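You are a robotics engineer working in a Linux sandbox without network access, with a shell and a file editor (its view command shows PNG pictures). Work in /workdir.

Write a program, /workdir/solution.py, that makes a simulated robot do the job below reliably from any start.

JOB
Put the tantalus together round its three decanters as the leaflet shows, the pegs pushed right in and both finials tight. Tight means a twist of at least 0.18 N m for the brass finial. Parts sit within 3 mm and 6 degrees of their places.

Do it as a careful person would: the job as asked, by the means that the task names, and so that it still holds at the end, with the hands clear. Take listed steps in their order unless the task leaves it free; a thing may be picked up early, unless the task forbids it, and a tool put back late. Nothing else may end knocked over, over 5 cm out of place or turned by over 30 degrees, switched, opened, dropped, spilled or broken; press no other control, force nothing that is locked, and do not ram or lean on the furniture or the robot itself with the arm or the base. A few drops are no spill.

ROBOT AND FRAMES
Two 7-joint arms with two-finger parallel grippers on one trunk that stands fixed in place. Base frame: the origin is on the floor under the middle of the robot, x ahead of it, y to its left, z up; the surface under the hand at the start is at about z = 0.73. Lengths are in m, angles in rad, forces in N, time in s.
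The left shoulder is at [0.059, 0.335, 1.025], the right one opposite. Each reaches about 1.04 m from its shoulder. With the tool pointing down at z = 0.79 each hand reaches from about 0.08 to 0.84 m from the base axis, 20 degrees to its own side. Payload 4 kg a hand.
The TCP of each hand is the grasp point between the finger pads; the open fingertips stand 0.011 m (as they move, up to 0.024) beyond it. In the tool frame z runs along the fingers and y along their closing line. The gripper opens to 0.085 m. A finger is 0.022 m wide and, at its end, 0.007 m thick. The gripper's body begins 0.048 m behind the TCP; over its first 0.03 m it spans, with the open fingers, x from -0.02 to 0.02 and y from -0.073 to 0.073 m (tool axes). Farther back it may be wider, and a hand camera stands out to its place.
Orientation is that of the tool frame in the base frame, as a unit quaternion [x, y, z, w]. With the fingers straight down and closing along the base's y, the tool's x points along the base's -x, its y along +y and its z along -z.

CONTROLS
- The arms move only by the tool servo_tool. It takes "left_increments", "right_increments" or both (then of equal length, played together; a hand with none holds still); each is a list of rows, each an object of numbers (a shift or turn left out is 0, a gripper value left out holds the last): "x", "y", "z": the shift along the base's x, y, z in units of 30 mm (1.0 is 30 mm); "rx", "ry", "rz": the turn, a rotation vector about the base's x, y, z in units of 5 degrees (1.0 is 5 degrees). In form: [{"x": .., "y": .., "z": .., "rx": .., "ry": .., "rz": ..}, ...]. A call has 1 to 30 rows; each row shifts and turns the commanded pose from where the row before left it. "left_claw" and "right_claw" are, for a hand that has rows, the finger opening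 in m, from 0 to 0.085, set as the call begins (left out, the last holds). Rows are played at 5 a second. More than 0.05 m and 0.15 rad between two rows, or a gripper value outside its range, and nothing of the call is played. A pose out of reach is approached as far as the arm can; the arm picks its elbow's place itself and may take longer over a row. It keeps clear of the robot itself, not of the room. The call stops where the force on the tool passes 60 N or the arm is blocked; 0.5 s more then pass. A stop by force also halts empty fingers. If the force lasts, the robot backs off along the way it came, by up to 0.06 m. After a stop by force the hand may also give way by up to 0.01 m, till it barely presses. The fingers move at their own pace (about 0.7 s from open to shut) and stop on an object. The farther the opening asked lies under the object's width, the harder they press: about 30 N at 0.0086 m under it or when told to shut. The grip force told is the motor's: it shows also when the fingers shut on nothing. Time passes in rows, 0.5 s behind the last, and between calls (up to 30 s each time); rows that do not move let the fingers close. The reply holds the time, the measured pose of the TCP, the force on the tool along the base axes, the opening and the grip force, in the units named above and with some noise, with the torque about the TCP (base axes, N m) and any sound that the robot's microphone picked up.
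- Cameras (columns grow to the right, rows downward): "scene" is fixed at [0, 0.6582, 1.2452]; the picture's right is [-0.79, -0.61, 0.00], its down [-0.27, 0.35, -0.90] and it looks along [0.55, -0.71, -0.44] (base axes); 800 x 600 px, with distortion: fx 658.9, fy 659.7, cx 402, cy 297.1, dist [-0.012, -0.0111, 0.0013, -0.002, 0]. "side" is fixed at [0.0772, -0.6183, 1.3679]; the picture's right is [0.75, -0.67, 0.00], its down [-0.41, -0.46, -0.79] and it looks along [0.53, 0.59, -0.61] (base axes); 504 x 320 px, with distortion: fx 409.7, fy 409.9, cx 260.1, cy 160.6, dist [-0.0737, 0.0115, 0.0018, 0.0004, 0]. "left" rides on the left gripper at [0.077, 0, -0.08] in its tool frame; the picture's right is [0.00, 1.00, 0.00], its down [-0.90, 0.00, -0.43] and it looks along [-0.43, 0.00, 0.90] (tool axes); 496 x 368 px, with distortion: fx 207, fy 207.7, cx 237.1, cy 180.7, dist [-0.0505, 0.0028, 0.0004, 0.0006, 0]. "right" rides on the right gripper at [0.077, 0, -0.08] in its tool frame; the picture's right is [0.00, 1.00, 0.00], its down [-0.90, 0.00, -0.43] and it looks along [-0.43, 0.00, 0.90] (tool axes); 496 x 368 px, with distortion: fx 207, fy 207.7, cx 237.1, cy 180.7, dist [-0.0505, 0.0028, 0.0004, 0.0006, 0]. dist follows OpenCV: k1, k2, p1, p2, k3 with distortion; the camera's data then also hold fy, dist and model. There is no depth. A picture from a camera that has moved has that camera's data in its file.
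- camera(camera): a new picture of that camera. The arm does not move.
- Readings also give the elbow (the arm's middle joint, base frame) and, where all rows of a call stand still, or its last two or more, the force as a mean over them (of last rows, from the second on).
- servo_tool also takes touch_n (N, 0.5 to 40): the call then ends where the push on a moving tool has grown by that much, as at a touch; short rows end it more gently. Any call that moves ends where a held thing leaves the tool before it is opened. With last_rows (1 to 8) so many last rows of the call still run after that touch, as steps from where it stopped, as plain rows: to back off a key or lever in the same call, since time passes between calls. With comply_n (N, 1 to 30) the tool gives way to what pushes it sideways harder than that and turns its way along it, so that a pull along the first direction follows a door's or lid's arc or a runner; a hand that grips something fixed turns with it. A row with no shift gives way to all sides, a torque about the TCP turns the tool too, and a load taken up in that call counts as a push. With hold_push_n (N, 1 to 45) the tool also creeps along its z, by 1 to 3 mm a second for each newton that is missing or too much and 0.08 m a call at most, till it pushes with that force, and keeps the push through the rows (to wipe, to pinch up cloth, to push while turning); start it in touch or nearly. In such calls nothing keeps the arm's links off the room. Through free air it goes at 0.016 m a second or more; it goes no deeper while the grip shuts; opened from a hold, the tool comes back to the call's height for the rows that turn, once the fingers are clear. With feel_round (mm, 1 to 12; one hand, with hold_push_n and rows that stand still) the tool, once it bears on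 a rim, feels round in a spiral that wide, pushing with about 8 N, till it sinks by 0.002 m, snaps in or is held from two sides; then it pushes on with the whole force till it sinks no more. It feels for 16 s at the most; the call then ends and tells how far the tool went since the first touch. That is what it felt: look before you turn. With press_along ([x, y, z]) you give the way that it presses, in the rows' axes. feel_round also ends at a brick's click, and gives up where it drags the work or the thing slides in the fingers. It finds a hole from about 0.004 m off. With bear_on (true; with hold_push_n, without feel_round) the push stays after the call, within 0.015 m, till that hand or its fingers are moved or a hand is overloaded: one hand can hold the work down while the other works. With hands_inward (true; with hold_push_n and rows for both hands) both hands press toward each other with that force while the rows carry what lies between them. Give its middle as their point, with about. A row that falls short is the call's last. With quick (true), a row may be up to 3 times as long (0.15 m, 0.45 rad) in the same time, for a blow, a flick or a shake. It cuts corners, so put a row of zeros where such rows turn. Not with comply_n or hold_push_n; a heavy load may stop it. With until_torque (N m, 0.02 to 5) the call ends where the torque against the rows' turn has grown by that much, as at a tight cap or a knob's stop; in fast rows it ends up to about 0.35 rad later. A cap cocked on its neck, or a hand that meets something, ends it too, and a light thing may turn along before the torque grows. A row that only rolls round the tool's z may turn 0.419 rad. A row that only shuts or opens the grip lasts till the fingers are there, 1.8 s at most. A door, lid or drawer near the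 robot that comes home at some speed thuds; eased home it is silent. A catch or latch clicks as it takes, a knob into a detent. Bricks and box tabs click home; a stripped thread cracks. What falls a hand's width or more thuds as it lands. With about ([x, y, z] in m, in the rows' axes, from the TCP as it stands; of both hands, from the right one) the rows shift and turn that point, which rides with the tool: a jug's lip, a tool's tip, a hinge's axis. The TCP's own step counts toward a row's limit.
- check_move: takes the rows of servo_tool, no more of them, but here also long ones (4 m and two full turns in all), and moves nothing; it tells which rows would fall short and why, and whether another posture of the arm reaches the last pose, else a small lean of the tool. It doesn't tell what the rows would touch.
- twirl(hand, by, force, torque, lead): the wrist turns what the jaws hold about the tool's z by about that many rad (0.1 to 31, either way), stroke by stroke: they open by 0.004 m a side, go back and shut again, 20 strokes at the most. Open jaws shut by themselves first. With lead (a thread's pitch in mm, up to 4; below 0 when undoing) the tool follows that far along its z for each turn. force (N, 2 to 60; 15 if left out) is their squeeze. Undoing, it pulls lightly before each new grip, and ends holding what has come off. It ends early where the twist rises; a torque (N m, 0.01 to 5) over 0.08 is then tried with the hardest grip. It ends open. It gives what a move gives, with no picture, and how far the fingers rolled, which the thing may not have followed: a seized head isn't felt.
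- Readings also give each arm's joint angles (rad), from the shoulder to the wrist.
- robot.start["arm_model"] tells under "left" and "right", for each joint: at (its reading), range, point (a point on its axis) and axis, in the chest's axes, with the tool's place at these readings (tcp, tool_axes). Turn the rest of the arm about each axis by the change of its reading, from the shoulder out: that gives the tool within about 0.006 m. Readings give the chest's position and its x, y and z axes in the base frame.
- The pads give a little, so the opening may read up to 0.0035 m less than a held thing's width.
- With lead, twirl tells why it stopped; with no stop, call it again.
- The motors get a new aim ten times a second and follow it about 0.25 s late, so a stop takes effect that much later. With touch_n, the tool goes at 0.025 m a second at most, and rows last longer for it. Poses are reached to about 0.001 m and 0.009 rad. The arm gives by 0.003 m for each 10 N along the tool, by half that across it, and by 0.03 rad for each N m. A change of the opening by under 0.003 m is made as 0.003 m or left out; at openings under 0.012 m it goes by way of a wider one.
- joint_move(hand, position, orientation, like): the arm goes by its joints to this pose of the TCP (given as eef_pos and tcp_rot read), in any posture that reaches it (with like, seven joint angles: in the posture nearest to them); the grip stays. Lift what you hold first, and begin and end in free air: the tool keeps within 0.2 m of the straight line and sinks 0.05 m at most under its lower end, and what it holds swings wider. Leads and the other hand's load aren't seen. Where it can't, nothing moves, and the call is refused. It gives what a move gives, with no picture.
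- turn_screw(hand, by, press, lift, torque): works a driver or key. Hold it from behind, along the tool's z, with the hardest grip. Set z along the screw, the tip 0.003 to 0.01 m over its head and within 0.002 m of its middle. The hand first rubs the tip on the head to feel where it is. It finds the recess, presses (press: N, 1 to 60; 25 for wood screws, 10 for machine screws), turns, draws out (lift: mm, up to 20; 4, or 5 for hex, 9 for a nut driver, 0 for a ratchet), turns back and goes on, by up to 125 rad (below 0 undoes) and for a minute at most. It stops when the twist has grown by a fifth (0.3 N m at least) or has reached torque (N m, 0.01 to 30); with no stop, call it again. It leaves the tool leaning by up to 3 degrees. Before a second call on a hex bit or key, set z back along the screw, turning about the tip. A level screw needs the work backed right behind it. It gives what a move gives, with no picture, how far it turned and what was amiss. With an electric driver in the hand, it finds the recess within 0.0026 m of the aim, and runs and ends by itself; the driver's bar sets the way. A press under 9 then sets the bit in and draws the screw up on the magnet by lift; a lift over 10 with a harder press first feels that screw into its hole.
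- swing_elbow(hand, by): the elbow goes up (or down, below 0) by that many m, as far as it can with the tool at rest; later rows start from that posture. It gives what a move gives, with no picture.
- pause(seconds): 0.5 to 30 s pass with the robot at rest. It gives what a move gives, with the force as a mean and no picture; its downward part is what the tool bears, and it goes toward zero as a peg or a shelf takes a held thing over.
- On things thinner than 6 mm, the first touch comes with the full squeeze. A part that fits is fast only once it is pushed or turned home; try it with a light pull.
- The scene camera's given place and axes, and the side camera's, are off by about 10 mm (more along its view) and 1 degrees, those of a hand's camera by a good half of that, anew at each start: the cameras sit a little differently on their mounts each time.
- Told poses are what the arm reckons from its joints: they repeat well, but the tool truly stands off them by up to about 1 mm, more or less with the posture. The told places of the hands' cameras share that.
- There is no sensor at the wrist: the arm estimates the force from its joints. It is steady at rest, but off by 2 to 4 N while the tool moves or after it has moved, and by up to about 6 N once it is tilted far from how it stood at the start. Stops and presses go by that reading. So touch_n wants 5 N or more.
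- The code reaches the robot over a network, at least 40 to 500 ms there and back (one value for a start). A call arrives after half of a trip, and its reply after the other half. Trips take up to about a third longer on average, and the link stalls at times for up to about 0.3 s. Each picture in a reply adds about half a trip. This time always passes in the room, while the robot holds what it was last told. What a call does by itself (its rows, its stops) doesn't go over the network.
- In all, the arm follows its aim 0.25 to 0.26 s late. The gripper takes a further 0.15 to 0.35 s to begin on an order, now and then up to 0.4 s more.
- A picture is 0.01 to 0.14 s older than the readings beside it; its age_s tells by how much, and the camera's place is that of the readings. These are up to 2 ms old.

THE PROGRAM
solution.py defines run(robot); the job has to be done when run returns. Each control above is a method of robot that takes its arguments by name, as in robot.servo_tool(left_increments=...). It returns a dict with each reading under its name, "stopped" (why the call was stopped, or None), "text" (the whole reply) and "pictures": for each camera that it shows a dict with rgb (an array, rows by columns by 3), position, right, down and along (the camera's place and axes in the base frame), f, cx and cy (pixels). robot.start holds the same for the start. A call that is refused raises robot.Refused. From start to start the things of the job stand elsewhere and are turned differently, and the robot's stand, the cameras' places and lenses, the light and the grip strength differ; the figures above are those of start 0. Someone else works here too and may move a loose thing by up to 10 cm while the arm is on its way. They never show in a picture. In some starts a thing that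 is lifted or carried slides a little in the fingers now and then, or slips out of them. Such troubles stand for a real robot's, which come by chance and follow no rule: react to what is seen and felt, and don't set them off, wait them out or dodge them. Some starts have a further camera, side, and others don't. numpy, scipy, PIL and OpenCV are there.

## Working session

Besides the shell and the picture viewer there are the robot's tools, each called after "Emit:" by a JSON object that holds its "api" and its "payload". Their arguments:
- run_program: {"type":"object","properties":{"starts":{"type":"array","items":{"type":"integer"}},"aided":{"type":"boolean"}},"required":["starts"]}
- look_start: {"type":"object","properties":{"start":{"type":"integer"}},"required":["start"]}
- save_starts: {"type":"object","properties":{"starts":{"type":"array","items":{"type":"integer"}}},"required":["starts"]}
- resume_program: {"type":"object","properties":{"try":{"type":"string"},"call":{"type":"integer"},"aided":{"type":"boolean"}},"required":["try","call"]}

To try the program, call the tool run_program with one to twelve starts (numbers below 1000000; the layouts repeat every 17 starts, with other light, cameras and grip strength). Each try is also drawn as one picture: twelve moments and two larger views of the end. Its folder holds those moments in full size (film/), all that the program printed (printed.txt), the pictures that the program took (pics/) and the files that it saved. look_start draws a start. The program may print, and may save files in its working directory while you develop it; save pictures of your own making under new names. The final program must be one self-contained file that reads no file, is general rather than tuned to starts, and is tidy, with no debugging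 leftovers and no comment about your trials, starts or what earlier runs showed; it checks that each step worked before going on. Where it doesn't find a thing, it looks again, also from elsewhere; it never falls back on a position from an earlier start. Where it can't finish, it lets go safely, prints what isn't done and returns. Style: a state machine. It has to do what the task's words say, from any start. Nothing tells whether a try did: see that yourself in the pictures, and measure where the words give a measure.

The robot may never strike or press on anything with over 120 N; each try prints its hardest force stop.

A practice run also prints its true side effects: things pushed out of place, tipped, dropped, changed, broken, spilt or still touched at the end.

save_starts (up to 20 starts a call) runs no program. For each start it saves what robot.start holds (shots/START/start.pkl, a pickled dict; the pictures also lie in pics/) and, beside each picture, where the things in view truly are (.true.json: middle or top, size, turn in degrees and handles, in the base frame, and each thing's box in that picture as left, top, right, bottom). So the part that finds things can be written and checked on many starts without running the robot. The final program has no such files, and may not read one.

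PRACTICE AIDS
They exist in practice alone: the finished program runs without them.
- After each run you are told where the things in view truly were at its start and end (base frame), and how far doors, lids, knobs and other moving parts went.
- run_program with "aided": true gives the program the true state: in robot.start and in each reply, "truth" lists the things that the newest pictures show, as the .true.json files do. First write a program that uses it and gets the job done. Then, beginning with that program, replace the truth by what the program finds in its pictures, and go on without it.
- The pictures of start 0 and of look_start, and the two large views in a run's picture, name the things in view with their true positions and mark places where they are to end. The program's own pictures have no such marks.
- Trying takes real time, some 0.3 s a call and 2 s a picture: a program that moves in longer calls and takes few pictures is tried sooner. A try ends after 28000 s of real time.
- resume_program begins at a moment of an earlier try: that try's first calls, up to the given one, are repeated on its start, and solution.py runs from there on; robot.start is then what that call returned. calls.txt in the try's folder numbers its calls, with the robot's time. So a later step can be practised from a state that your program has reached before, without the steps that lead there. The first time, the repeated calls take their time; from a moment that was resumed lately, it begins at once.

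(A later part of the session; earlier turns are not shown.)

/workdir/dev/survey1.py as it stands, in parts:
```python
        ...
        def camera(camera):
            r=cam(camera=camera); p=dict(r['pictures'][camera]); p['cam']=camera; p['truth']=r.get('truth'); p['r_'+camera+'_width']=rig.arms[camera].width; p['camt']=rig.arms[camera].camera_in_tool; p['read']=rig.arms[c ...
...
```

View /workdir/view/a.png

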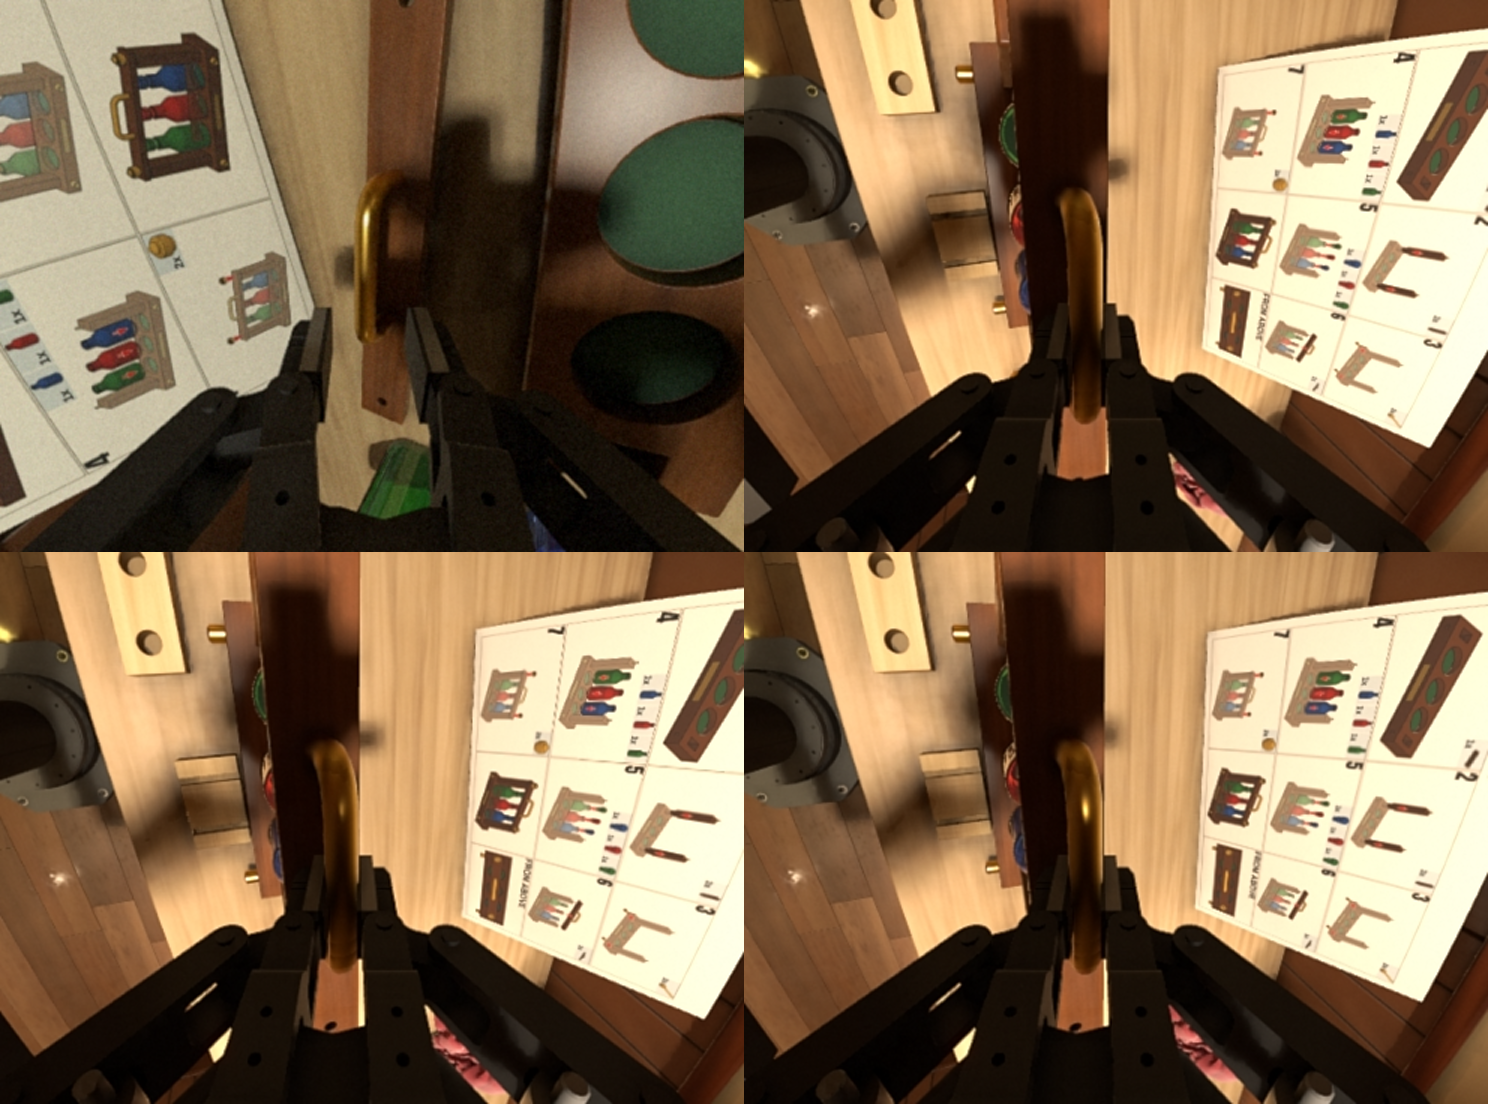

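Emit:
{"api": "run_program", "payload": {"starts": [109,110,111,112,113,114,115,116]}}

```text
start 109: the program ran to its end; ended at 2906 s after 1457 calls; force stops 0; side effects: none; picture: runs/031_start109/film.png
truly, at the start (base frame, m): tantalus plinth middle [0.555, -0.056, 0.747], turned -94.0 degrees; green decanter middle [0.751, 0.206, 0.797], turned 124.0 degrees; green stopper middle [0.368, 0.274, 0.756], turned 73.0 degrees; red decanter middle [0.505, 0.198, 0.797], turned 118.0 degrees; red stopper middle [0.363, 0.183, 0.756], turned 148.0 degrees; blue decanter middle [0.626, 0.182, 0.797], turned 88.0 degrees; blue stopper middle [0.439, 0.28, 0.756], turned -56.0 degrees; locking bar middle [0.701, -0.029, 0.759], turned -101.0 degrees; end post middle [0.592, -0.263, 0.753], turned 88.0 degrees; brass peg middle [0.435, -0.032, 0.746], turned 90.0 degrees; end post middle [0.566, -0.371, 0.753], turned 65.0 degrees; brass peg middle [0.435, -0.088, 0.746], turned 90.0 degrees; brass finial middle [0.418, -0.154, 0.743], turned 12.0 degrees; brass finial middle [0.431, -0.325, 0.743], turned 161.0 degrees; tantalus leaflet middle [0.897, -0.063, 0.863], turned -89.0 degrees
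truly, at the end (base frame, m): tantalus plinth middle [0.535, -0.087, 0.747], turned -90.0 degrees; green decanter middle [0.534, -0.014, 0.817], turned 123.0 degrees; green stopper middle [0.534, -0.014, 0.893], turned 72.0 degrees; red decanter middle [0.534, -0.087, 0.817], turned 121.0 degrees; red stopper middle [0.534, -0.087, 0.893], turned 150.0 degrees; blue decanter middle [0.537, -0.158, 0.817], turned 89.0 degrees; blue stopper middle [0.537, -0.158, 0.893], turned -56.0 degrees; locking bar middle [0.536, -0.087, 0.952], turned 91.0 degrees; end post middle [0.536, -0.215, 0.843], turned 90.0 degrees; brass peg middle [0.514, 0.041, 0.749], turned 90.0 degrees; end post middle [0.534, 0.041, 0.843], turned 90.0 degrees; brass peg middle [0.517, -0.215, 0.749], turned 90.0 degrees; brass finial middle [0.534, 0.041, 0.95], turned 5.0 degrees; brass finial middle [0.536, -0.216, 0.95], turned 153.0 degrees; top end middle [0.553, 0.715, 0.752], turned -90.0 degrees
posts: the post slipped out of the fingers
posts: the hands don't get at the post
finials: the finial slipped out of the fingers
finials: the left arm fell short of its goal
finials: the grip shut on nothing
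The tantalus is together.

start 110: the program ran to its end; ended at 2126 s after 1114 calls; force stops 0; side effects: none; picture: runs/031_start110/film.png
truly, at the start (base frame, m): tantalus plinth middle [0.633, -0.053, 0.747], turned -98.0 degrees; green decanter middle [0.848, 0.17, 0.797], turned 15.0 degrees; green stopper middle [0.426, -0.015, 0.751], turned -157.0 degrees; red decanter middle [0.548, 0.199, 0.797], turned 9.0 degrees; red stopper middle [0.528, 0.075, 0.756], turned -139.0 degrees; blue decanter middle [0.661, 0.205, 0.797], turned -169.0 degrees; blue stopper middle [0.402, 0.128, 0.756], turned -55.0 degrees; locking bar middle [0.745, -0.07, 0.759], turned -87.0 degrees; end post middle [0.665, -0.261, 0.753], turned 85.0 degrees; brass peg middle [0.485, -0.032, 0.746], turned 91.0 degrees; end post middle [0.598, -0.39, 0.753], turned 99.0 degrees; brass peg middle [0.485, -0.088, 0.746], turned 90.0 degrees; brass finial middle [0.466, -0.178, 0.743], turned 79.0 degrees; brass finial middle [0.49, -0.319, 0.743], turned -171.0 degrees
truly, at the end (base frame, m): tantalus plinth middle [0.586, -0.1, 0.747], turned -89.0 degrees; green decanter middle [0.584, -0.027, 0.817], turned 16.0 degrees; green stopper middle [0.584, -0.027, 0.893], turned 144.0 degrees; red decanter middle [0.585, -0.099, 0.817], turned -4.0 degrees; red stopper middle [0.586, -0.099, 0.893], turned -136.0 degrees; blue decanter middle [0.588, -0.171, 0.817], turned -167.0 degrees; blue stopper middle [0.588, -0.171, 0.893], turned -98.0 degrees; locking bar middle [0.587, -0.101, 0.952], turned -89.0 degrees; end post middle [0.584, 0.028, 0.842], turned 90.0 degrees; brass peg middle [0.564, 0.028, 0.749], turned 91.0 degrees; end post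 middle [0.589, -0.228, 0.843], turned 90.0 degrees; brass peg middle [0.569, -0.228, 0.749], turned 90.0 degrees; brass finial middle [0.584, 0.028, 0.95], turned 62.0 degrees; brass finial middle [0.589, -0.227, 0.95], turned 179.0 degrees; top end middle [0.603, 0.715, 0.752], turned -90.0 degrees
pegs: there is no clear path for the left hand
recover: there is no clear path for the left hand
The tantalus is together.

start 111: the program ran to its end; ended at 1908 s after 1028 calls; force stops 0; side effects: none; picture: runs/031_start111/film.png
truly, at the start (base frame, m): tantalus plinth middle [0.538, -0.01, 0.747], turned -90.0 degrees; green decanter middle [0.714, 0.243, 0.797], turned -171.0 degrees; green stopper middle [0.416, 0.09, 0.756], turned 40.0 degrees; red decanter middle [0.59, 0.303, 0.797], turned -100.0 degrees; red stopper middle [0.443, 0.173, 0.756], turned -148.0 degrees; blue decanter middle [0.561, 0.212, 0.797], turned 22.0 degrees; blue stopper middle [0.441, 0.263, 0.756], turned -29.0 degrees; locking bar middle [0.65, -0.002, 0.759], turned -89.0 degrees; end post middle [0.531, -0.211, 0.753], turned 90.0 degrees; brass peg middle [0.385, 0.018, 0.746], turned 90.0 degrees; end post middle [0.551, -0.306, 0.753], turned 76.0 degrees; brass peg middle [0.385, -0.038, 0.746], turned 90.0 degrees; brass finial middle [0.355, -0.118, 0.743], turned 67.0 degrees; brass finial middle [0.412, -0.327, 0.743], turned 119.0 degrees; tantalus leaflet middle [0.836, -0.049, 0.863], turned -81.0 degrees
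truly, at the end (base frame, m): tantalus plinth middle [0.562, 0.013, 0.747], turned -89.0 degrees; green decanter middle [0.562, 0.083, 0.817], turned -169.0 degrees; green stopper middle [0.562, 0.083, 0.893], turned 41.0 degrees; red decanter middle [0.563, 0.012, 0.817], turned -98.0 degrees; red stopper middle [0.563, 0.012, 0.893], turned -143.0 degrees; blue decanter middle [0.563, -0.06, 0.817], turned 21.0 degrees; blue stopper middle [0.563, -0.06, 0.893], turned -13.0 degrees; locking bar middle [0.562, 0.012, 0.952], turned -89.0 degrees; end post middle [0.561, 0.141, 0.842], turned 90.0 degrees; brass peg middle [0.54, 0.141, 0.749], turned 90.0 degrees; end post middle [0.564, -0.115, 0.842], turned 89.0 degrees; brass peg middle [0.544, -0.115, 0.749], turned 90.0 degrees; brass finial middle [0.561, 0.141, 0.95], turned 51.0 degrees; brass finial middle [0.564, -0.115, 0.95], turned 105.0 degrees; top end middle [0.503, 0.765, 0.752], turned -90.0 degrees
The tantalus is together.

start 112: the program ran to its end; ended at 2187 s after 1043 calls; force stops 0; side effects: none; picture: runs/031_start112/film.png
truly, at the start (base frame, m): tantalus plinth middle [0.62, -0.023, 0.747], turned -100.0 degrees; green decanter middle [0.793, 0.283, 0.797], turned 56.0 degrees; green stopper middle [0.481, -0.133, 0.756], turned -41.0 degrees; red decanter middle [0.562, 0.214, 0.797], turned 9.0 degrees; red stopper middle [0.453, 0.083, 0.756], turned 63.0 degrees; blue decanter middle [0.654, 0.281, 0.797], turned 61.0 degrees; blue stopper middle [0.558, 0.299, 0.756], turned -27.0 degrees; locking bar middle [0.759, 0.06, 0.759], turned -89.0 degrees; end post middle [0.657, -0.233, 0.753], turned 95.0 degrees; brass peg middle [0.485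, 0.018, 0.746], turned 90.0 degrees; end post middle [0.713, -0.333, 0.753], turned 70.0 degrees; brass peg middle [0.485, -0.038, 0.746], turned 90.0 degrees; brass finial middle [0.468, -0.249, 0.743], turned 136.0 degrees; brass finial middle [0.479, -0.372, 0.743], turned -41.0 degrees
truly, at the end (base frame, m): tantalus plinth middle [0.586, -0.047, 0.747], turned -91.0 degrees; green decanter middle [0.587, 0.025, 0.817], turned 56.0 degrees; green stopper middle [0.588, 0.025, 0.893], turned -42.0 degrees; red decanter middle [0.585, -0.047, 0.817], turned 9.0 degrees; red stopper middle [0.585, -0.047, 0.893], turned 64.0 degrees; blue decanter middle [0.584, -0.117, 0.817], turned 60.0 degrees; blue stopper middle [0.584, -0.117, 0.893], turned -11.0 degrees; locking bar middle [0.586, -0.046, 0.952], turned -91.0 degrees; end post middle [0.588, 0.081, 0.842], turned 88.0 degrees; brass peg middle [0.568, 0.082, 0.749], turned 88.0 degrees; end post middle [0.583, -0.174, 0.842], turned 88.0 degrees; brass peg middle [0.563, -0.174, 0.749], turned 88.0 degrees; brass finial middle [0.588, 0.081, 0.95], turned 118.0 degrees; brass finial middle [0.583, -0.174, 0.95], turned -55.0 degrees
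make_room: the bar is not where it was
make_room: the bar slipped out of the fingers
The tantalus is together.

start 113: the program ran to its end; ended at 2153 s after 1013 calls; force stops 0; side effects: none; picture: runs/031_start113/film.png
truly, at the start (base frame, m): tantalus plinth middle [0.636, -0.066, 0.747], turned -95.0 degrees; green decanter middle [0.802, 0.15, 0.797], turned 108.0 degrees; green stopper middle [0.765, 0.253, 0.756], turned 169.0 degrees; red decanter middle [0.587, 0.178, 0.797], turned 82.0 degrees; red stopper middle [0.467, -0.163, 0.756], turned 118.0 degrees; blue decanter middle [0.682, 0.152, 0.797], turned -54.0 degrees; blue stopper middle [0.539, 0.256, 0.756], turned -82.0 degrees; locking bar middle [0.762, -0.063, 0.759], turned -93.0 degrees; end post middle [0.641, -0.28, 0.753], turned 87.0 degrees; brass peg middle [0.485, -0.032, 0.746], turned 90.0 degrees; end post middle [0.654, -0.371, 0.753], turned 66.0 degrees; brass peg middle [0.485, -0.088, 0.746], turned 90.0 degrees; brass finial middle [0.465, -0.236, 0.743], turned 37.0 degrees; brass finial middle [0.509, -0.381, 0.743], turned -65.0 degrees
truly, at the end (base frame, m): tantalus plinth middle [0.601, -0.093, 0.747], turned -90.0 degrees; green decanter middle [0.602, -0.022, 0.817], turned 77.0 degrees; green stopper middle [0.602, -0.022, 0.893], turned 154.0 degrees; red decanter middle [0.6, -0.094, 0.817], turned 82.0 degrees; red stopper middle [0.6, -0.094, 0.893], turned 119.0 degrees; blue decanter middle [0.601, -0.166, 0.817], turned -53.0 degrees; blue stopper middle [0.601, -0.166, 0.893], turned -52.0 degrees; locking bar middle [0.601, -0.093, 0.952], turned -90.0 degrees; end post middle [0.601, 0.034, 0.843], turned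 89.0 degrees; brass peg middle [0.582, 0.035, 0.749], turned 89.0 degrees; end post middle [0.6, -0.221, 0.843], turned 89.0 degrees; brass peg middle [0.58, -0.221, 0.749], turned 89.0 degrees; brass finial middle [0.601, 0.034, 0.95], turned 16.0 degrees; brass finial middle [0.6, -0.221, 0.95], turned -72.0 degrees
decanters: the left wrist has folded over on the way
decanters: there is no clear path for the left hand
The tantalus is together.

start 114: the program ran to its end; ended at 2105 s after 1129 calls; force stops 0; side effects: none; picture: runs/031_start114/film.png
truly, at the start (base frame, m): tantalus plinth middle [0.493, -0.076, 0.747], turned -86.0 degrees; green decanter middle [0.636, 0.141, 0.797], turned -142.0 degrees; green stopper middle [0.299, -0.232, 0.756], turned -119.0 degrees; red decanter middle [0.401, 0.139, 0.797], turned 143.0 degrees; red stopper middle [0.394, 0.0, 0.756], turned -23.0 degrees; blue decanter middle [0.49, 0.169, 0.797], turned 94.0 degrees; blue stopper middle [0.269, 0.053, 0.756], turned -100.0 degrees; locking bar middle [0.593, -0.11, 0.759], turned -90.0 degrees; end post middle [0.495, -0.328, 0.753], turned 100.0 degrees; brass peg middle [0.335, -0.082, 0.746], turned 90.0 degrees; end post middle [0.492, -0.423, 0.753], turned 72.0 degrees; brass peg middle [0.335, -0.138, 0.746], turned 90.0 degrees; brass finial middle [0.365, -0.213, 0.743], turned 98.0 degrees; brass finial middle [0.303, -0.455, 0.743], turned 99.0 degrees; tantalus leaflet middle [0.769, -0.169, 0.863], turned -80.0 degrees
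truly, at the end (base frame, m): tantalus plinth middle [0.501, -0.079, 0.747], turned -94.0 degrees; green decanter middle [0.505, -0.009, 0.817], turned -146.0 degrees; green stopper middle [0.505, -0.009, 0.893], turned -124.0 degrees; red decanter middle [0.502, -0.079, 0.817], turned 138.0 degrees; red stopper middle [0.502, -0.079, 0.893], turned -27.0 degrees; blue decanter middle [0.496, -0.151, 0.817], turned 86.0 degrees; blue stopper middle [0.496, -0.151, 0.893], turned -31.0 degrees; locking bar middle [0.502, -0.08, 0.952], turned -94.0 degrees; end post middle [0.509, 0.048, 0.842], turned 85.0 degrees; brass peg middle [0.49, 0.05, 0.749], turned 86.0 degrees; end post middle [0.493, -0.207, 0.842], turned 86.0 degrees; brass peg middle [0.473, -0.205, 0.749], turned 86.0 degrees; brass finial middle [0.509, 0.048, 0.95], turned 77.0 degrees; brass finial middle [0.493, -0.207, 0.95], turned 77.0 degrees; top end middle [0.453, 0.665, 0.752], turned -90.0 degrees
make_room: the bar slipped out of the fingers
The tantalus is together.

start 115: the program ran to its end; ended at 3556 s after 1965 calls; force stops 0; side effects: tan finial on the floor; picture: runs/031_start115/film.png
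truly, at the start (base frame, m): tantalus plinth middle [0.623, 0.055, 0.747], turned -88.0 degrees; green decanter middle [0.753, 0.239, 0.797], turned -171.0 degrees; green stopper middle [0.529, -0.062, 0.756], turned 129.0 degrees; red decanter middle [0.548, 0.285, 0.797], turned 86.0 degrees; red stopper middle [0.552, 0.371, 0.756], turned 119.0 degrees; blue decanter middle [0.652, 0.321, 0.797], turned -42.0 degrees; blue stopper middle [0.524, 0.141, 0.756], turned 97.0 degrees; locking bar middle [0.765, 0.042, 0.759], turned -91.0 degrees; end post middle [0.712, -0.154, 0.753], turned 78.0 degrees; brass peg middle [0.485, 0.068, 0.746], turned 90.0 degrees; end post middle [0.625, -0.268, 0.753], turned 86.0 degrees; brass peg middle [0.485, 0.012, 0.746], turned 90.0 degrees; brass finial middle [0.56, -0.19, 0.743], turned 83.0 degrees; brass finial middle [0.432, -0.139, 0.743], turned 135.0 degrees
truly, at the end (base frame, m): tantalus plinth middle [0.596, 0.014, 0.747], turned -88.0 degrees; green decanter middle [0.595, 0.086, 0.817], turned -165.0 degrees; green stopper middle [0.595, 0.086, 0.893], turned 130.0 degrees; red decanter middle [0.596, 0.014, 0.817], turned 91.0 degrees; red stopper middle [0.596, 0.014, 0.893], turned 125.0 degrees; blue decanter middle [0.598, -0.058, 0.817], turned -43.0 degrees; blue stopper middle [0.598, -0.058, 0.893], turned 99.0 degrees; locking bar middle [0.597, 0.014, 0.952], turned 92.0 degrees; end post middle [0.592, 0.141, 0.842], turned 92.0 degrees; brass peg middle [0.572, 0.141, 0.749], turned 92.0 degrees; end post middle [0.601, -0.115, 0.842], turned 92.0 degrees; brass peg middle [0.581, -0.115, 0.749], turned 92.0 degrees; brass finial middle [0.679, 0.492, 0.013], turned 159.0 degrees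; brass finial middle [0.474, -0.254, 0.743], turned 135.0 degrees
finials: the finial slipped out of the fingers
finials: the grip shut on nothing
survey: not found: finial
survey: not found: finial
survey: not found: finial
survey: not found: finial
survey: not found: finial
survey: not found: finial
survey: not found: finial
survey: not found: finial
survey: not found: finial
survey: not found: finial
survey: not found: finial
Not done: 2 of the finials

start 116: the program ran to its end; ended at 1994 s after 1056 calls; force stops 0; side effects: none; picture: runs/031_start116/film.png
truly, at the start (base frame, m): tantalus plinth middle [0.568, 0.032, 0.747], turned -90.0 degrees; green decanter middle [0.656, 0.328, 0.797], turned 51.0 degrees; green stopper middle [0.422, 0.109, 0.756], turned 30.0 degrees; red decanter middle [0.474, 0.252, 0.797], turned -118.0 degrees; red stopper middle [0.44, 0.177, 0.756], turned -4.0 degrees; blue decanter middle [0.529, 0.354, 0.797], turned -37.0 degrees; blue stopper middle [0.554, 0.267, 0.756], turned -116.0 degrees; locking bar middle [0.663, 0.102, 0.759], turned 94.0 degrees; end post middle [0.529, -0.163, 0.753], turned 95.0 degrees; brass peg middle [0.385, 0.068, 0.746], turned 90.0 degrees; end post middle [0.617, -0.245, 0.753], turned 100.0 degrees; brass peg middle [0.385, 0.012, 0.746], turned 90.0 degrees; brass finial middle [0.391, -0.08, 0.743], turned 101.0 degrees; brass finial middle [0.433, -0.243, 0.743], turned 109.0 degrees; tantalus leaflet middle [0.848, -0.044, 0.863], turned -93.0 degrees
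truly, at the end (base frame, m): tantalus plinth middle [0.571, 0.055, 0.747], turned -88.0 degrees; green decanter middle [0.569, 0.127, 0.817], turned 51.0 degrees; green stopper middle [0.569, 0.127, 0.893], turned 42.0 degrees; red decanter middle [0.571, 0.055, 0.817], turned -110.0 degrees; red stopper middle [0.571, 0.055, 0.893], turned -2.0 degrees; blue decanter middle [0.573, -0.017, 0.817], turned -36.0 degrees; blue stopper middle [0.574, -0.017, 0.893], turned -114.0 degrees; locking bar middle [0.572, 0.055, 0.952], turned -87.0 degrees; end post middle [0.566, 0.183, 0.843], turned 91.0 degrees; brass peg middle [0.546, 0.182, 0.749], turned 91.0 degrees; end post middle [0.576, -0.073, 0.843], turned 91.0 degrees; brass peg middle [0.556, -0.074, 0.749], turned 91.0 degrees; brass finial middle [0.567, 0.182, 0.95], turned 81.0 degrees; brass finial middle [0.577, -0.073, 0.95], turned 99.0 degrees
make_room: the bar is not where it was
The tantalus is together.
```

```bash
cd /workdir && cp solution.py backup/solution_030_final.py && cat dev/pv.py && grep -n "twirl" runs/031_start115/calls.txt && ls runs/031_start115/pics/*.png | xargs -n1 basename | sort -n | awk -F_ '$1>880 && $1<1200' | tr '\n' ' '; echo; grep -n "twirl" runs/031_start109/calls.txt
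```

```text
from rv import *
d=glob.glob('/workdir/runs/'+sys.argv[1])[0]; P=picfiles(d); ims=[]
for n in map(int,sys.argv[2:]):
    k=min(P,key=lambda c:abs(c-n)); im=(255*(cv2.imread(P[k])/255)**0.7).astype(np.uint8); cv2.putText(im,str(k),(4,14),0,0.5,(255,255,255)); ims.append(im)
tile(ims,min(3,len(ims)))
999:999 1766.6 s twirl
882_right.png 893_right.png 897_right.png 900_right.png 903_right.png 908_right.png 911_right.png 915_right.png 921_right.png 930_right.png 934_right.png 938_right.png 941_right.png 947_left.png 953_right.png 956_right.png 959_right.png 966_left.png 971_left.png 977_left.png 986_left.png 994_left.png 999_left.png 1001_left.png 1007_left.png 1016_left.png 1026_left.png 1031_left.png 1037_left.png 1047_left.png 1049_left.png 1059_left.png 1067_left.png 1070_left.png 1073_left.png 1076_left.png 1081_left.png 1084_left.png 1087_left.png 1091_left.png 1096_left.png 1100_left.png 1103_left.png 1106_left.png 1109_left.png 1112_left.png 1117_right.png 1120_right.png 1123_right.png 1126_right.png 1129_right.png 1132_right.png 1136_right.png 1140_right.png 1144_right.png 1147_right.png 1152_left.png 1156_left.png 1159_left.png 1162_left.png 1171_left.png 1174_left.png 1177_left.png 1180_left.png 1183_left.png 1186_left.png 1193_right.png 1197_right.png 
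1155:1155 1993.3 s twirl
1175:1175 2059.0 s twirl
1368:1368 2399.1 s twirl
1382:1382 2479.1 s twirl
1383:1383 2529.5 s twirl
1384:1384 2593.5 s twirl
1417:1417 2652.6 s twirl
1438:1438 2757.1 s twirl
1439:1439 2817.6 s twirl
1440:1440 2873.8 s twirl
```

```bash
cd /workdir/dev && python3 pv.py 031_start115 893 900 903 908 911 915 921 930 934 938 941 947 && cp ../view/a.png ../view/b.png && python3 pv.py 031_start115 953 956 959 966 971 977 986 994 999 1001 1007 1016
```

```text
(no output)
```

View /workdir/view/b.png

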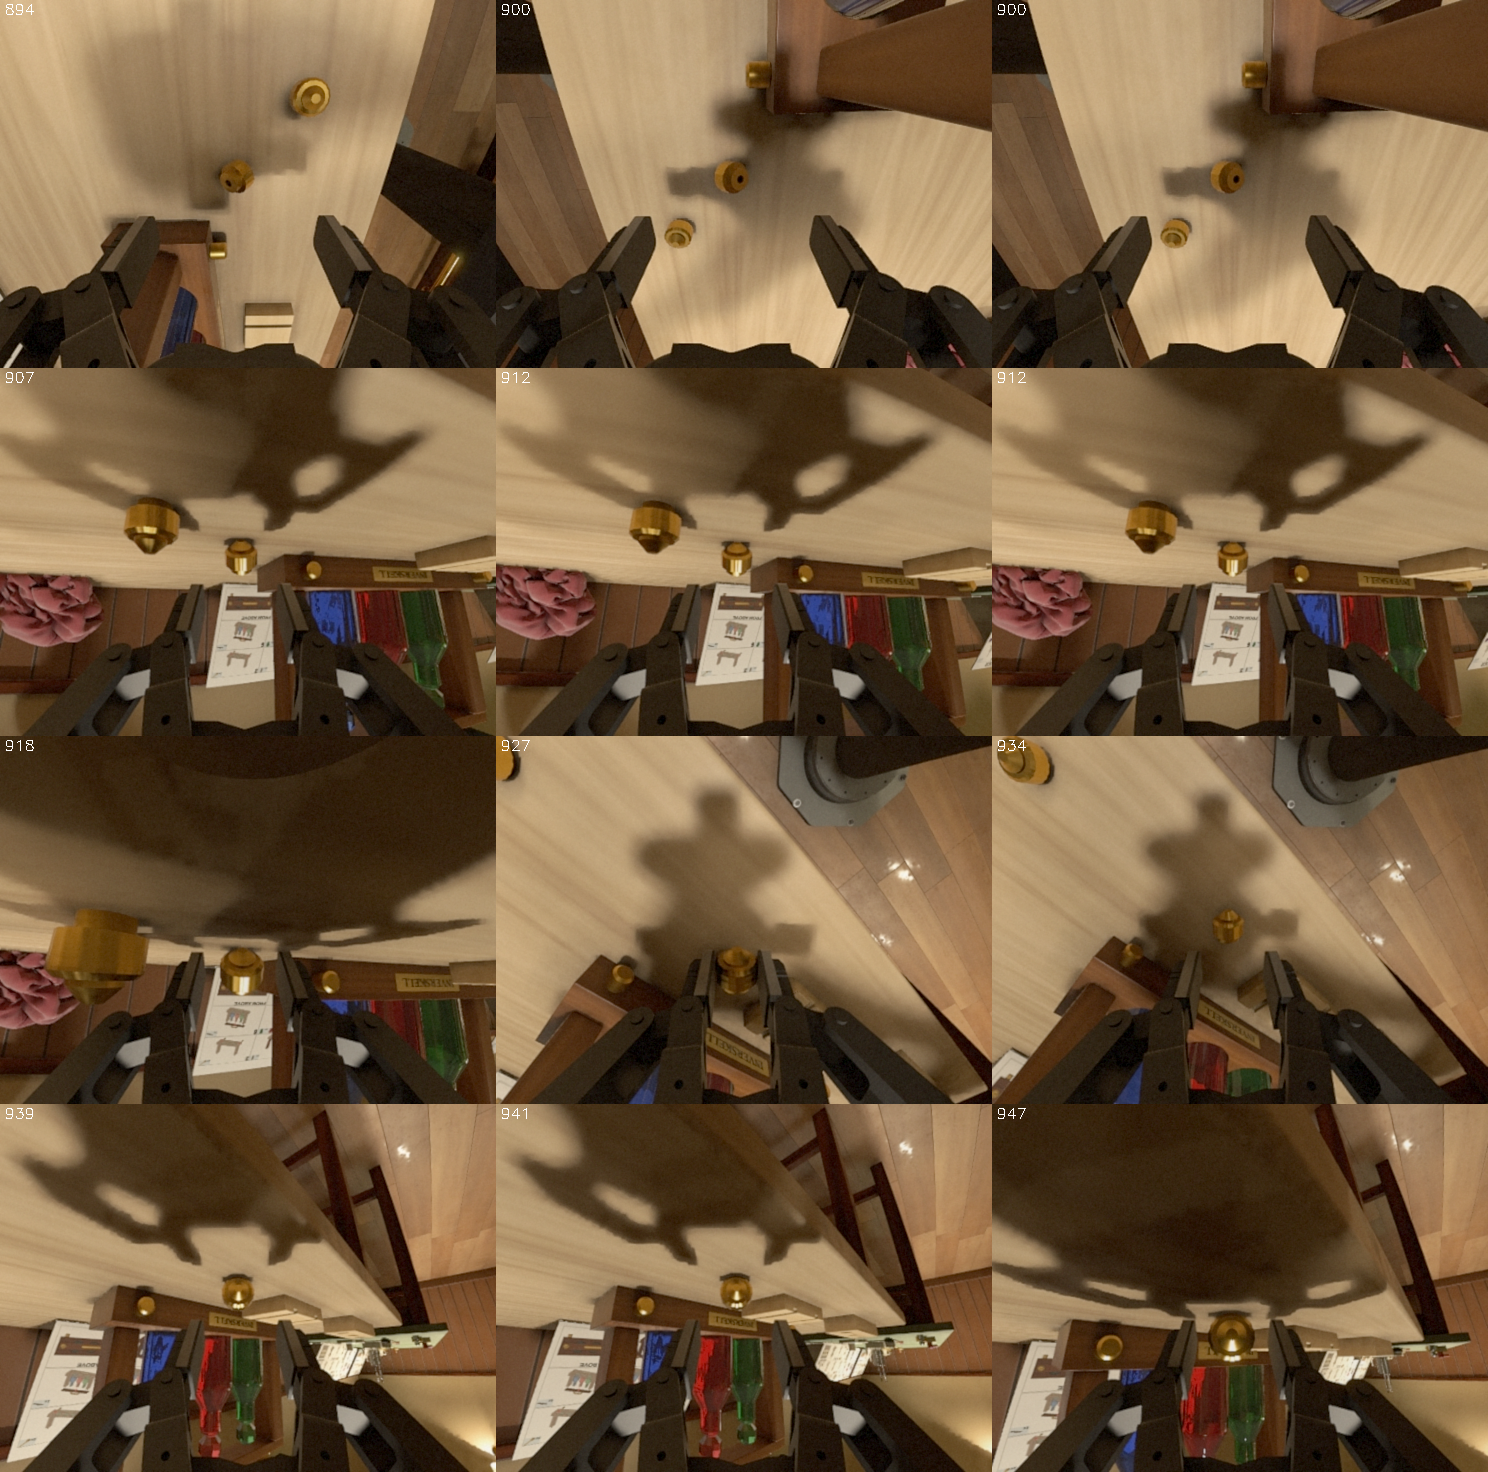

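View /workdir/view/a.png

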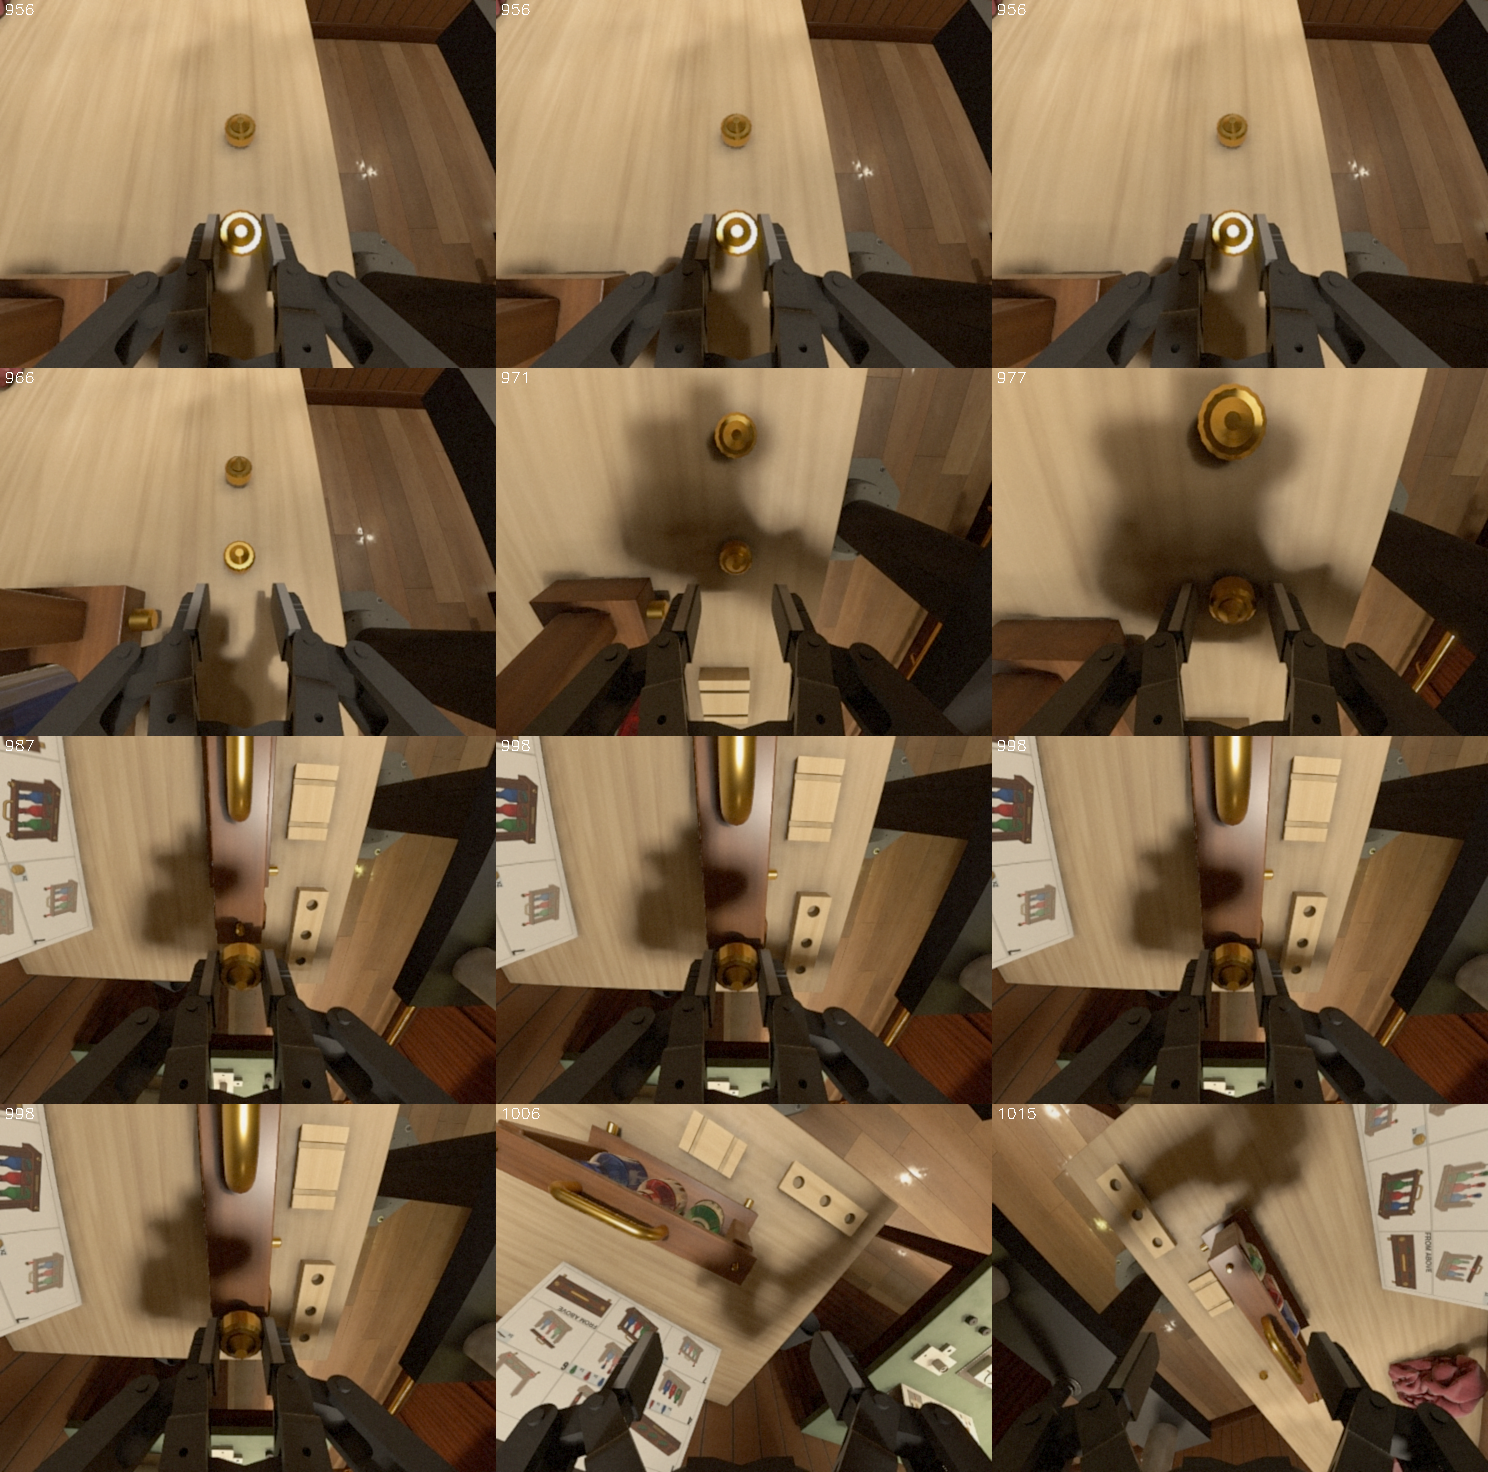

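```bash
cd /workdir/dev && sed -n '1128,1180p' ../runs/031_start109/calls.txt | tr '\n' ';' ; echo; sed -n '975,1002p' ../runs/031_start115/calls.txt | tr '\n' ';'; cat hook.py | head -150
```

```text
1128 1944.7 s servo_tool;1129 1945.0 s camera;1130 1946.7 s servo_tool;1131 1948.1 s servo_tool;1132 1949.5 s servo_tool;1133 1950.9 s servo_tool;1134 1953.1 s servo_tool;1135 1954.9 s servo_tool;1136 1955.2 s check_move;1137 1959.2 s servo_tool;1138 1959.5 s camera;1139 1961.4 s servo_tool;1140 1962.8 s servo_tool;1141 1964.2 s servo_tool;1142 1965.6 s servo_tool;1143 1965.9 s camera;1144 1967.8 s servo_tool;1145 1969.2 s servo_tool;1146 1970.6 s servo_tool;1147 1972.0 s servo_tool;1148 1974.2 s servo_tool;1149 1975.6 s servo_tool;1150 1977.0 s servo_tool;1151 1979.0 s servo_tool;1152 1980.9 s servo_tool;1153 1982.3 s servo_tool;1154 1982.6 s camera;1155 1993.3 s twirl;1156 1999.1 s servo_tool;1157 1999.3 s camera;1158 1999.9 s check_move;1159 2006.7 s servo_tool;1160 2008.7 s servo_tool;1161 2015.6 s joint_move;1162 2015.9 s check_move;1163 2018.1 s servo_tool;1164 2018.4 s check_move;1165 2022.0 s servo_tool;1166 2023.4 s servo_tool;1167 2024.8 s servo_tool;1168 2026.2 s servo_tool;1169 2027.6 s servo_tool;1170 2031.2 s servo_tool;1171 2032.6 s servo_tool;1172 2033.9 s servo_tool;1173 2035.3 s servo_tool;1174 2036.7 s servo_tool;1175 2059.0 s twirl;1176 2061.2 s servo_tool;1177 2063.0 s servo_tool;1178 2066.6 s servo_tool;1179 2066.9 s check_move;1180 2070.5 s servo_tool;
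975 1707.8 s servo_tool;976 1711.2 s servo_tool;977 1711.5 s camera;978 1713.1 s servo_tool;979 1714.5 s servo_tool;980 1715.8 s servo_tool;981 1717.2 s servo_tool;982 1719.4 s servo_tool;983 1721.2 s servo_tool;984 1723.4 s swing_elbow;985 1723.7 s check_move;986 1728.7 s servo_tool;987 1729.0 s camera;988 1730.8 s servo_tool;989 1731.2 s camera;990 1732.8 s servo_tool;991 1734.3 s servo_tool;992 1735.7 s servo_tool;993 1737.0 s servo_tool;994 1739.3 s servo_tool;995 1741.3 s servo_tool;996 1742.9 s servo_tool;997 1744.3 s servo_tool;998 1744.6 s camera;999 1766.6 s twirl;1000 1768.3 s servo_tool;1001 1771.9 s servo_tool;1002 1772.2 s check_move;import pickle, time, traceback, os, resource
np.set_printoptions(suppress=True, precision=1, linewidth=250, legacy='1.25')
_MD = np.repeat((MM, DEG), 3)
_NAMES = {'plinth': 'tantalus plinth', 'post': 'end post', 'bar': 'locking bar', 'peg': 'brass peg', 'finial': 'brass finial', 'leaflet': 'tantalus leaflet'}
class _Robot:
    def __init__(s, robot):
        s.r = robot; s.start = robot.start; s.Refused = robot.Refused; s.n = 0; s.t = robot.start.get('time', 0); s.truth = []; s.last = None
        s.f = open('log.txt', 'w', buffering=1); s.depth = 0
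    def log(s, *a): print(f'{s.n:4d} {s.t:6.0f} ' + ' ' * s.depth, *a, file=s.f)
    def __getattr__(s, name):
        def call(**k):
            s.n += 1
            if name == 'swing_elbow': before = (s.last or s.start)[k['hand'] + '_joint angles']
            try: r = getattr(s.r, name)(**k)
            except s.Refused as e: s.log('REFUSED', name, e); raise
            if 'time' in r: s.t = r['time']
            if name == 'camera': s.truth = r.get('truth') or []
            elif name == 'check_move':
                for key in r:
                    if 'fall short' in key: s.log('  short:', key, str(r[key])[:230])
            else:
                s.last = r
                if r.get('stopped') and 'as much as' not in r['stopped']: s.log('STOPPED', r['stopped'][:150])
                for key in r:
                    if 'sound' in key or 'hear' in key: s.log('SOUND', r[key])
                if name == 'swing_elbow': s.log('SWING', k['hand'], np.round(before, 2).tolist(), '->', np.round(r[k['hand'] + '_joint angles'], 2).tolist(), 'elbow', np.round(r[k['hand'] + '_elbow'], 3).tolist(), r.get('stopped'))
                if name == 'joint_move': s.log('JOINT_MOVE', r[k['hand'] + '_joint angles'])
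                if name == 'twirl': s.log('twirl', k['by'], r.get('fingers rolled'), r.get('strokes'), 'z', r[k['hand'] + '_eef_pos'], 'M', r[k['hand'] + '_moment'], 'F', r[k['hand'] + '_force'], 'w', r[k['hand'] + '_width'])
            return r
        return call
def _err(R, part, pose):
    c = apply(pose, part.shape.middle * (1, 1, 29 / 27.75) if part.shape is BAR else part.shape.middle)[0]
    L = [t for t in R.truth if t['name'] == _NAMES.get(part.name, part.name)]
    if not L: return ''
    t = min(L, key=lambda t: norm(c - t['centre']))
    return f"err {(c - t['centre']) / MM} tilt {np.arccos(np.clip(pose[2, 2], -1, 1)) / DEG:.0f}/{t.get('tilt', 0)}" + (f" yaw {np.arctan2(pose[1, 0], pose[0, 0]) / DEG:.1f}/{t['yaw']}" if not part.shape.round and pose[2, 2] > 0.9 else '')
def _st(arm): return str((arm.state / _MD).round().astype(int))
def _traced(name, show=lambda *a, **k: '', after=None):
    f = getattr(Job, name)
    def g(self, *a, **k):
        R = self.robot; R.log(name.upper() if name in _STATES else name, show(self, *a, **k)); R.depth += 1
        try:
            r = f(self, *a, **k)
            if after: R.log('->', after(self, r, *a, **k))
            return r
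        except Setback as e:
            if name in _STATES: R.log('SETBACK', e)
            raise
        finally: R.depth -= 1
    setattr(Job, name, g)
_STATES = 'survey review seek make_room posts move_plinth pegs decanters stoppers bar finials check recover give_up finish'.split()
for _n in _STATES: _traced(_n, lambda s: f'cpu {time.process_time():.0f}', (lambda s, r: '\n' + '\n'.join(f'      {p.name} {p.sure} ' + (f'{p.centre / MM} ' + _err(s.robot.everything(), p, p.pose) if p.pose is not None else '') for p in s.world.parts)) if _n == 'survey' else None)
_traced('take', lambda s, arm, part, leg: f"{part.name} {arm.hand} {(to_states(arm.hand, leg.take) / _MD).round()} -> {(to_states(arm.hand, leg.leave) / _MD).round()} {'stop' if leg.stop is not None else ''}", lambda s, r, arm, *a: f'w {arm.width / MM:.1f} F {arm.force}')
_traced('put_down'); _traced('put_anywhere'); _traced('insert'); _traced('feed'); _traced('back_up', after=lambda s, r, stay, *a: f'{_st(stay)} F {stay.force}'); _traced('drive_home'); _traced('tighten'); _traced('press_on_top'); _traced('line_up')
_traced('measure', after=lambda s, r, *a: f'out {r / MM:.1f}')
_traced('lower', lambda s, arm, goal: f'F {arm.force}', lambda s, r, arm, goal: f'{between(goal, arm.pose) / _MD} F {arm.force}')
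_traced('push', lambda s, arm, ahead, distance, limit, stay=None: f'{distance / MM:.1f} lim {limit}', lambda s, r, *a: f'gone {r[0] / MM:.1f} {r[1]:.0f}')
_traced('look_round', after=lambda s, r, *a: f'{len(r)} views')
_play = Job.play
def _logged_play(self, paths, claw=None, still=2, **o):
    start = {arm: arm.pose for arm in paths}
    r = _play(self, paths, claw, still, **o)
    if still == 3 and any(paths.values()): self.robot.log('   ', ' | '.join(f'{arm.hand[0]} {between(start[arm], arm.pose)[:3] / MM} F {arm.force}' for arm in paths))
    return r
Job.play = _logged_play
_follow = Job.follow
def _logged_follow(self, arm, path, claw=None):
    t = self.robot.t; _follow(self, arm, path, claw)
    tw = wound(posture(arm.hand, arm.pose)[3], arm.twist)
    self.robot.log(f'go {arm.hand[0]} {_st(arm)} n{len(path)} {self.robot.t - t:.0f}s twist {arm.twist / DEG:.0f}/{tw / DEG:.0f} bend {posture(arm.hand, arm.pose)[2]:.2f} q {self.robot.last[arm.hand + "_joint angles"]}' + (f' OFF {(arm.state - path[-1]) / _MD}' if stride(arm.state - path[-1]) > 4 * MM else ''))
Job.follow = _logged_follow
_look = Job.look
def _logged_look(self, arm):
    v = _look(self, arm); R = self.robot; v.meta = (R.n, arm.hand, v.told, v.tool, arm.width); v.truth = R.truth
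    for t in R.truth:
        R.all = [u for u in R.all if u['name'] != t['name'] or norm(np.subtract(u['centre'], t['centre'])) > 0.01] + [t]
    return v
Job.look = _logged_look
def _everything(R):
    class E: truth = R.all
    return E
_Robot.everything = _everything; _Robot.all = []
def _record(kind, part, prior, pose, quality, views, world, extra=None):
    J = _JOB[0]
    pickle.dump(dict(n=J.robot.n, kind=kind, part=world.parts.index(part), prior=prior, pose=pose, quality=quality, views=[v.meta for v in views], mounts={h: a.mount.copy() for h, a in J.arms.items()}, lights=dict(J.lights), world=[(p.pose, p.sure) for p in world.parts], extra=extra, truth=views[-1].truth if views else None), _FITS); _FITS.flush()
_follow_up = World.follow_up
def _logged_follow_up(self, part, views, near=LEVEL, far=LEVEL):
    pose, q = _follow_up(self, part, views, near, far); R = _JOB[0].robot
    held = [a for a in _JOB[0].arms.values() if a.load is part]
    _record('follow', part, part.pose, pose, q, views, self, (near, far))
    R.log(f"fit {part.name}{' held' if held else ''} q {q:.2f} x{len(views)} d {between(part.pose @ shift(part.shape.middle), pose @ shift(part.shape.middle)) / _MD}", _err(R, part, pose))
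    return pose, q
World.follow_up = _logged_follow_up
_follow_load = World.follow_load
def _logged_follow_load(self, part, view, taken_at):
    pose = _follow_load(self, part, view, taken_at); R = _JOB[0].robot
    _record('load', part, part.pose, pose, 1, [view], self, taken_at)
    R.log(f"fit {part.name} held q 1.00 x1 d {between(part.pose @ shift(part.shape.middle), pose @ shift(part.shape.middle)) / _MD}", _err(R, part, pose))
    return pose
World.follow_load = _logged_follow_load
_find_upright = World.find_upright
def _logged_find_upright(self, part, prior, views):
    old = part.pose; _find_upright(self, part, prior, views); R = _JOB[0].robot; pose = part.pose
    _record('upright', part, prior, pose, float(pose is not old), views, self, (None, None))
    R.log(f"host {part.name} {'ok' if pose is not old else 'UNSEEN'} x{len(views)} d {between(prior, pose) / _MD}", _err(R, part, pose))
World.find_upright = _logged_find_upright
_JOB = []
def run(robot):
    global _FITS
    _FITS = open('fits.pkl', 'wb')
    job = Job(_Robot(robot)); _JOB.append(job)
    try: job.run()
    except Exception:
        job.robot.log(traceback.format_exc()); print(traceback.format_exc()[-600:])
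    print(f'time {job.robot.t:.0f} calls {job.robot.n} cpu {time.process_time():.0f} mem {resource.getrusage(0).ru_maxrss // 1024}')
```

```bash
cd /workdir && cat > solution.py <<'EOF'
def run(robot):
    s = robot.start
    print({k: v for k, v in s.items() if k.startswith("left")})
    r = robot.camera(camera="left")
    for t in r["truth"]:
        if any(w in t["name"] for w in ("finial", "post", "bar", "plinth")):
            print({k: v for k, v in t.items() if k not in ("box", "handles")})
    r = robot.pause(seconds=1)
    print({k: v for k, v in r.items() if k.startswith("left")})
EOF
cd dev && python3 pv.py 031_start109 1129 1138 1143 1154 1157 1181
```

```text
(no output)
```

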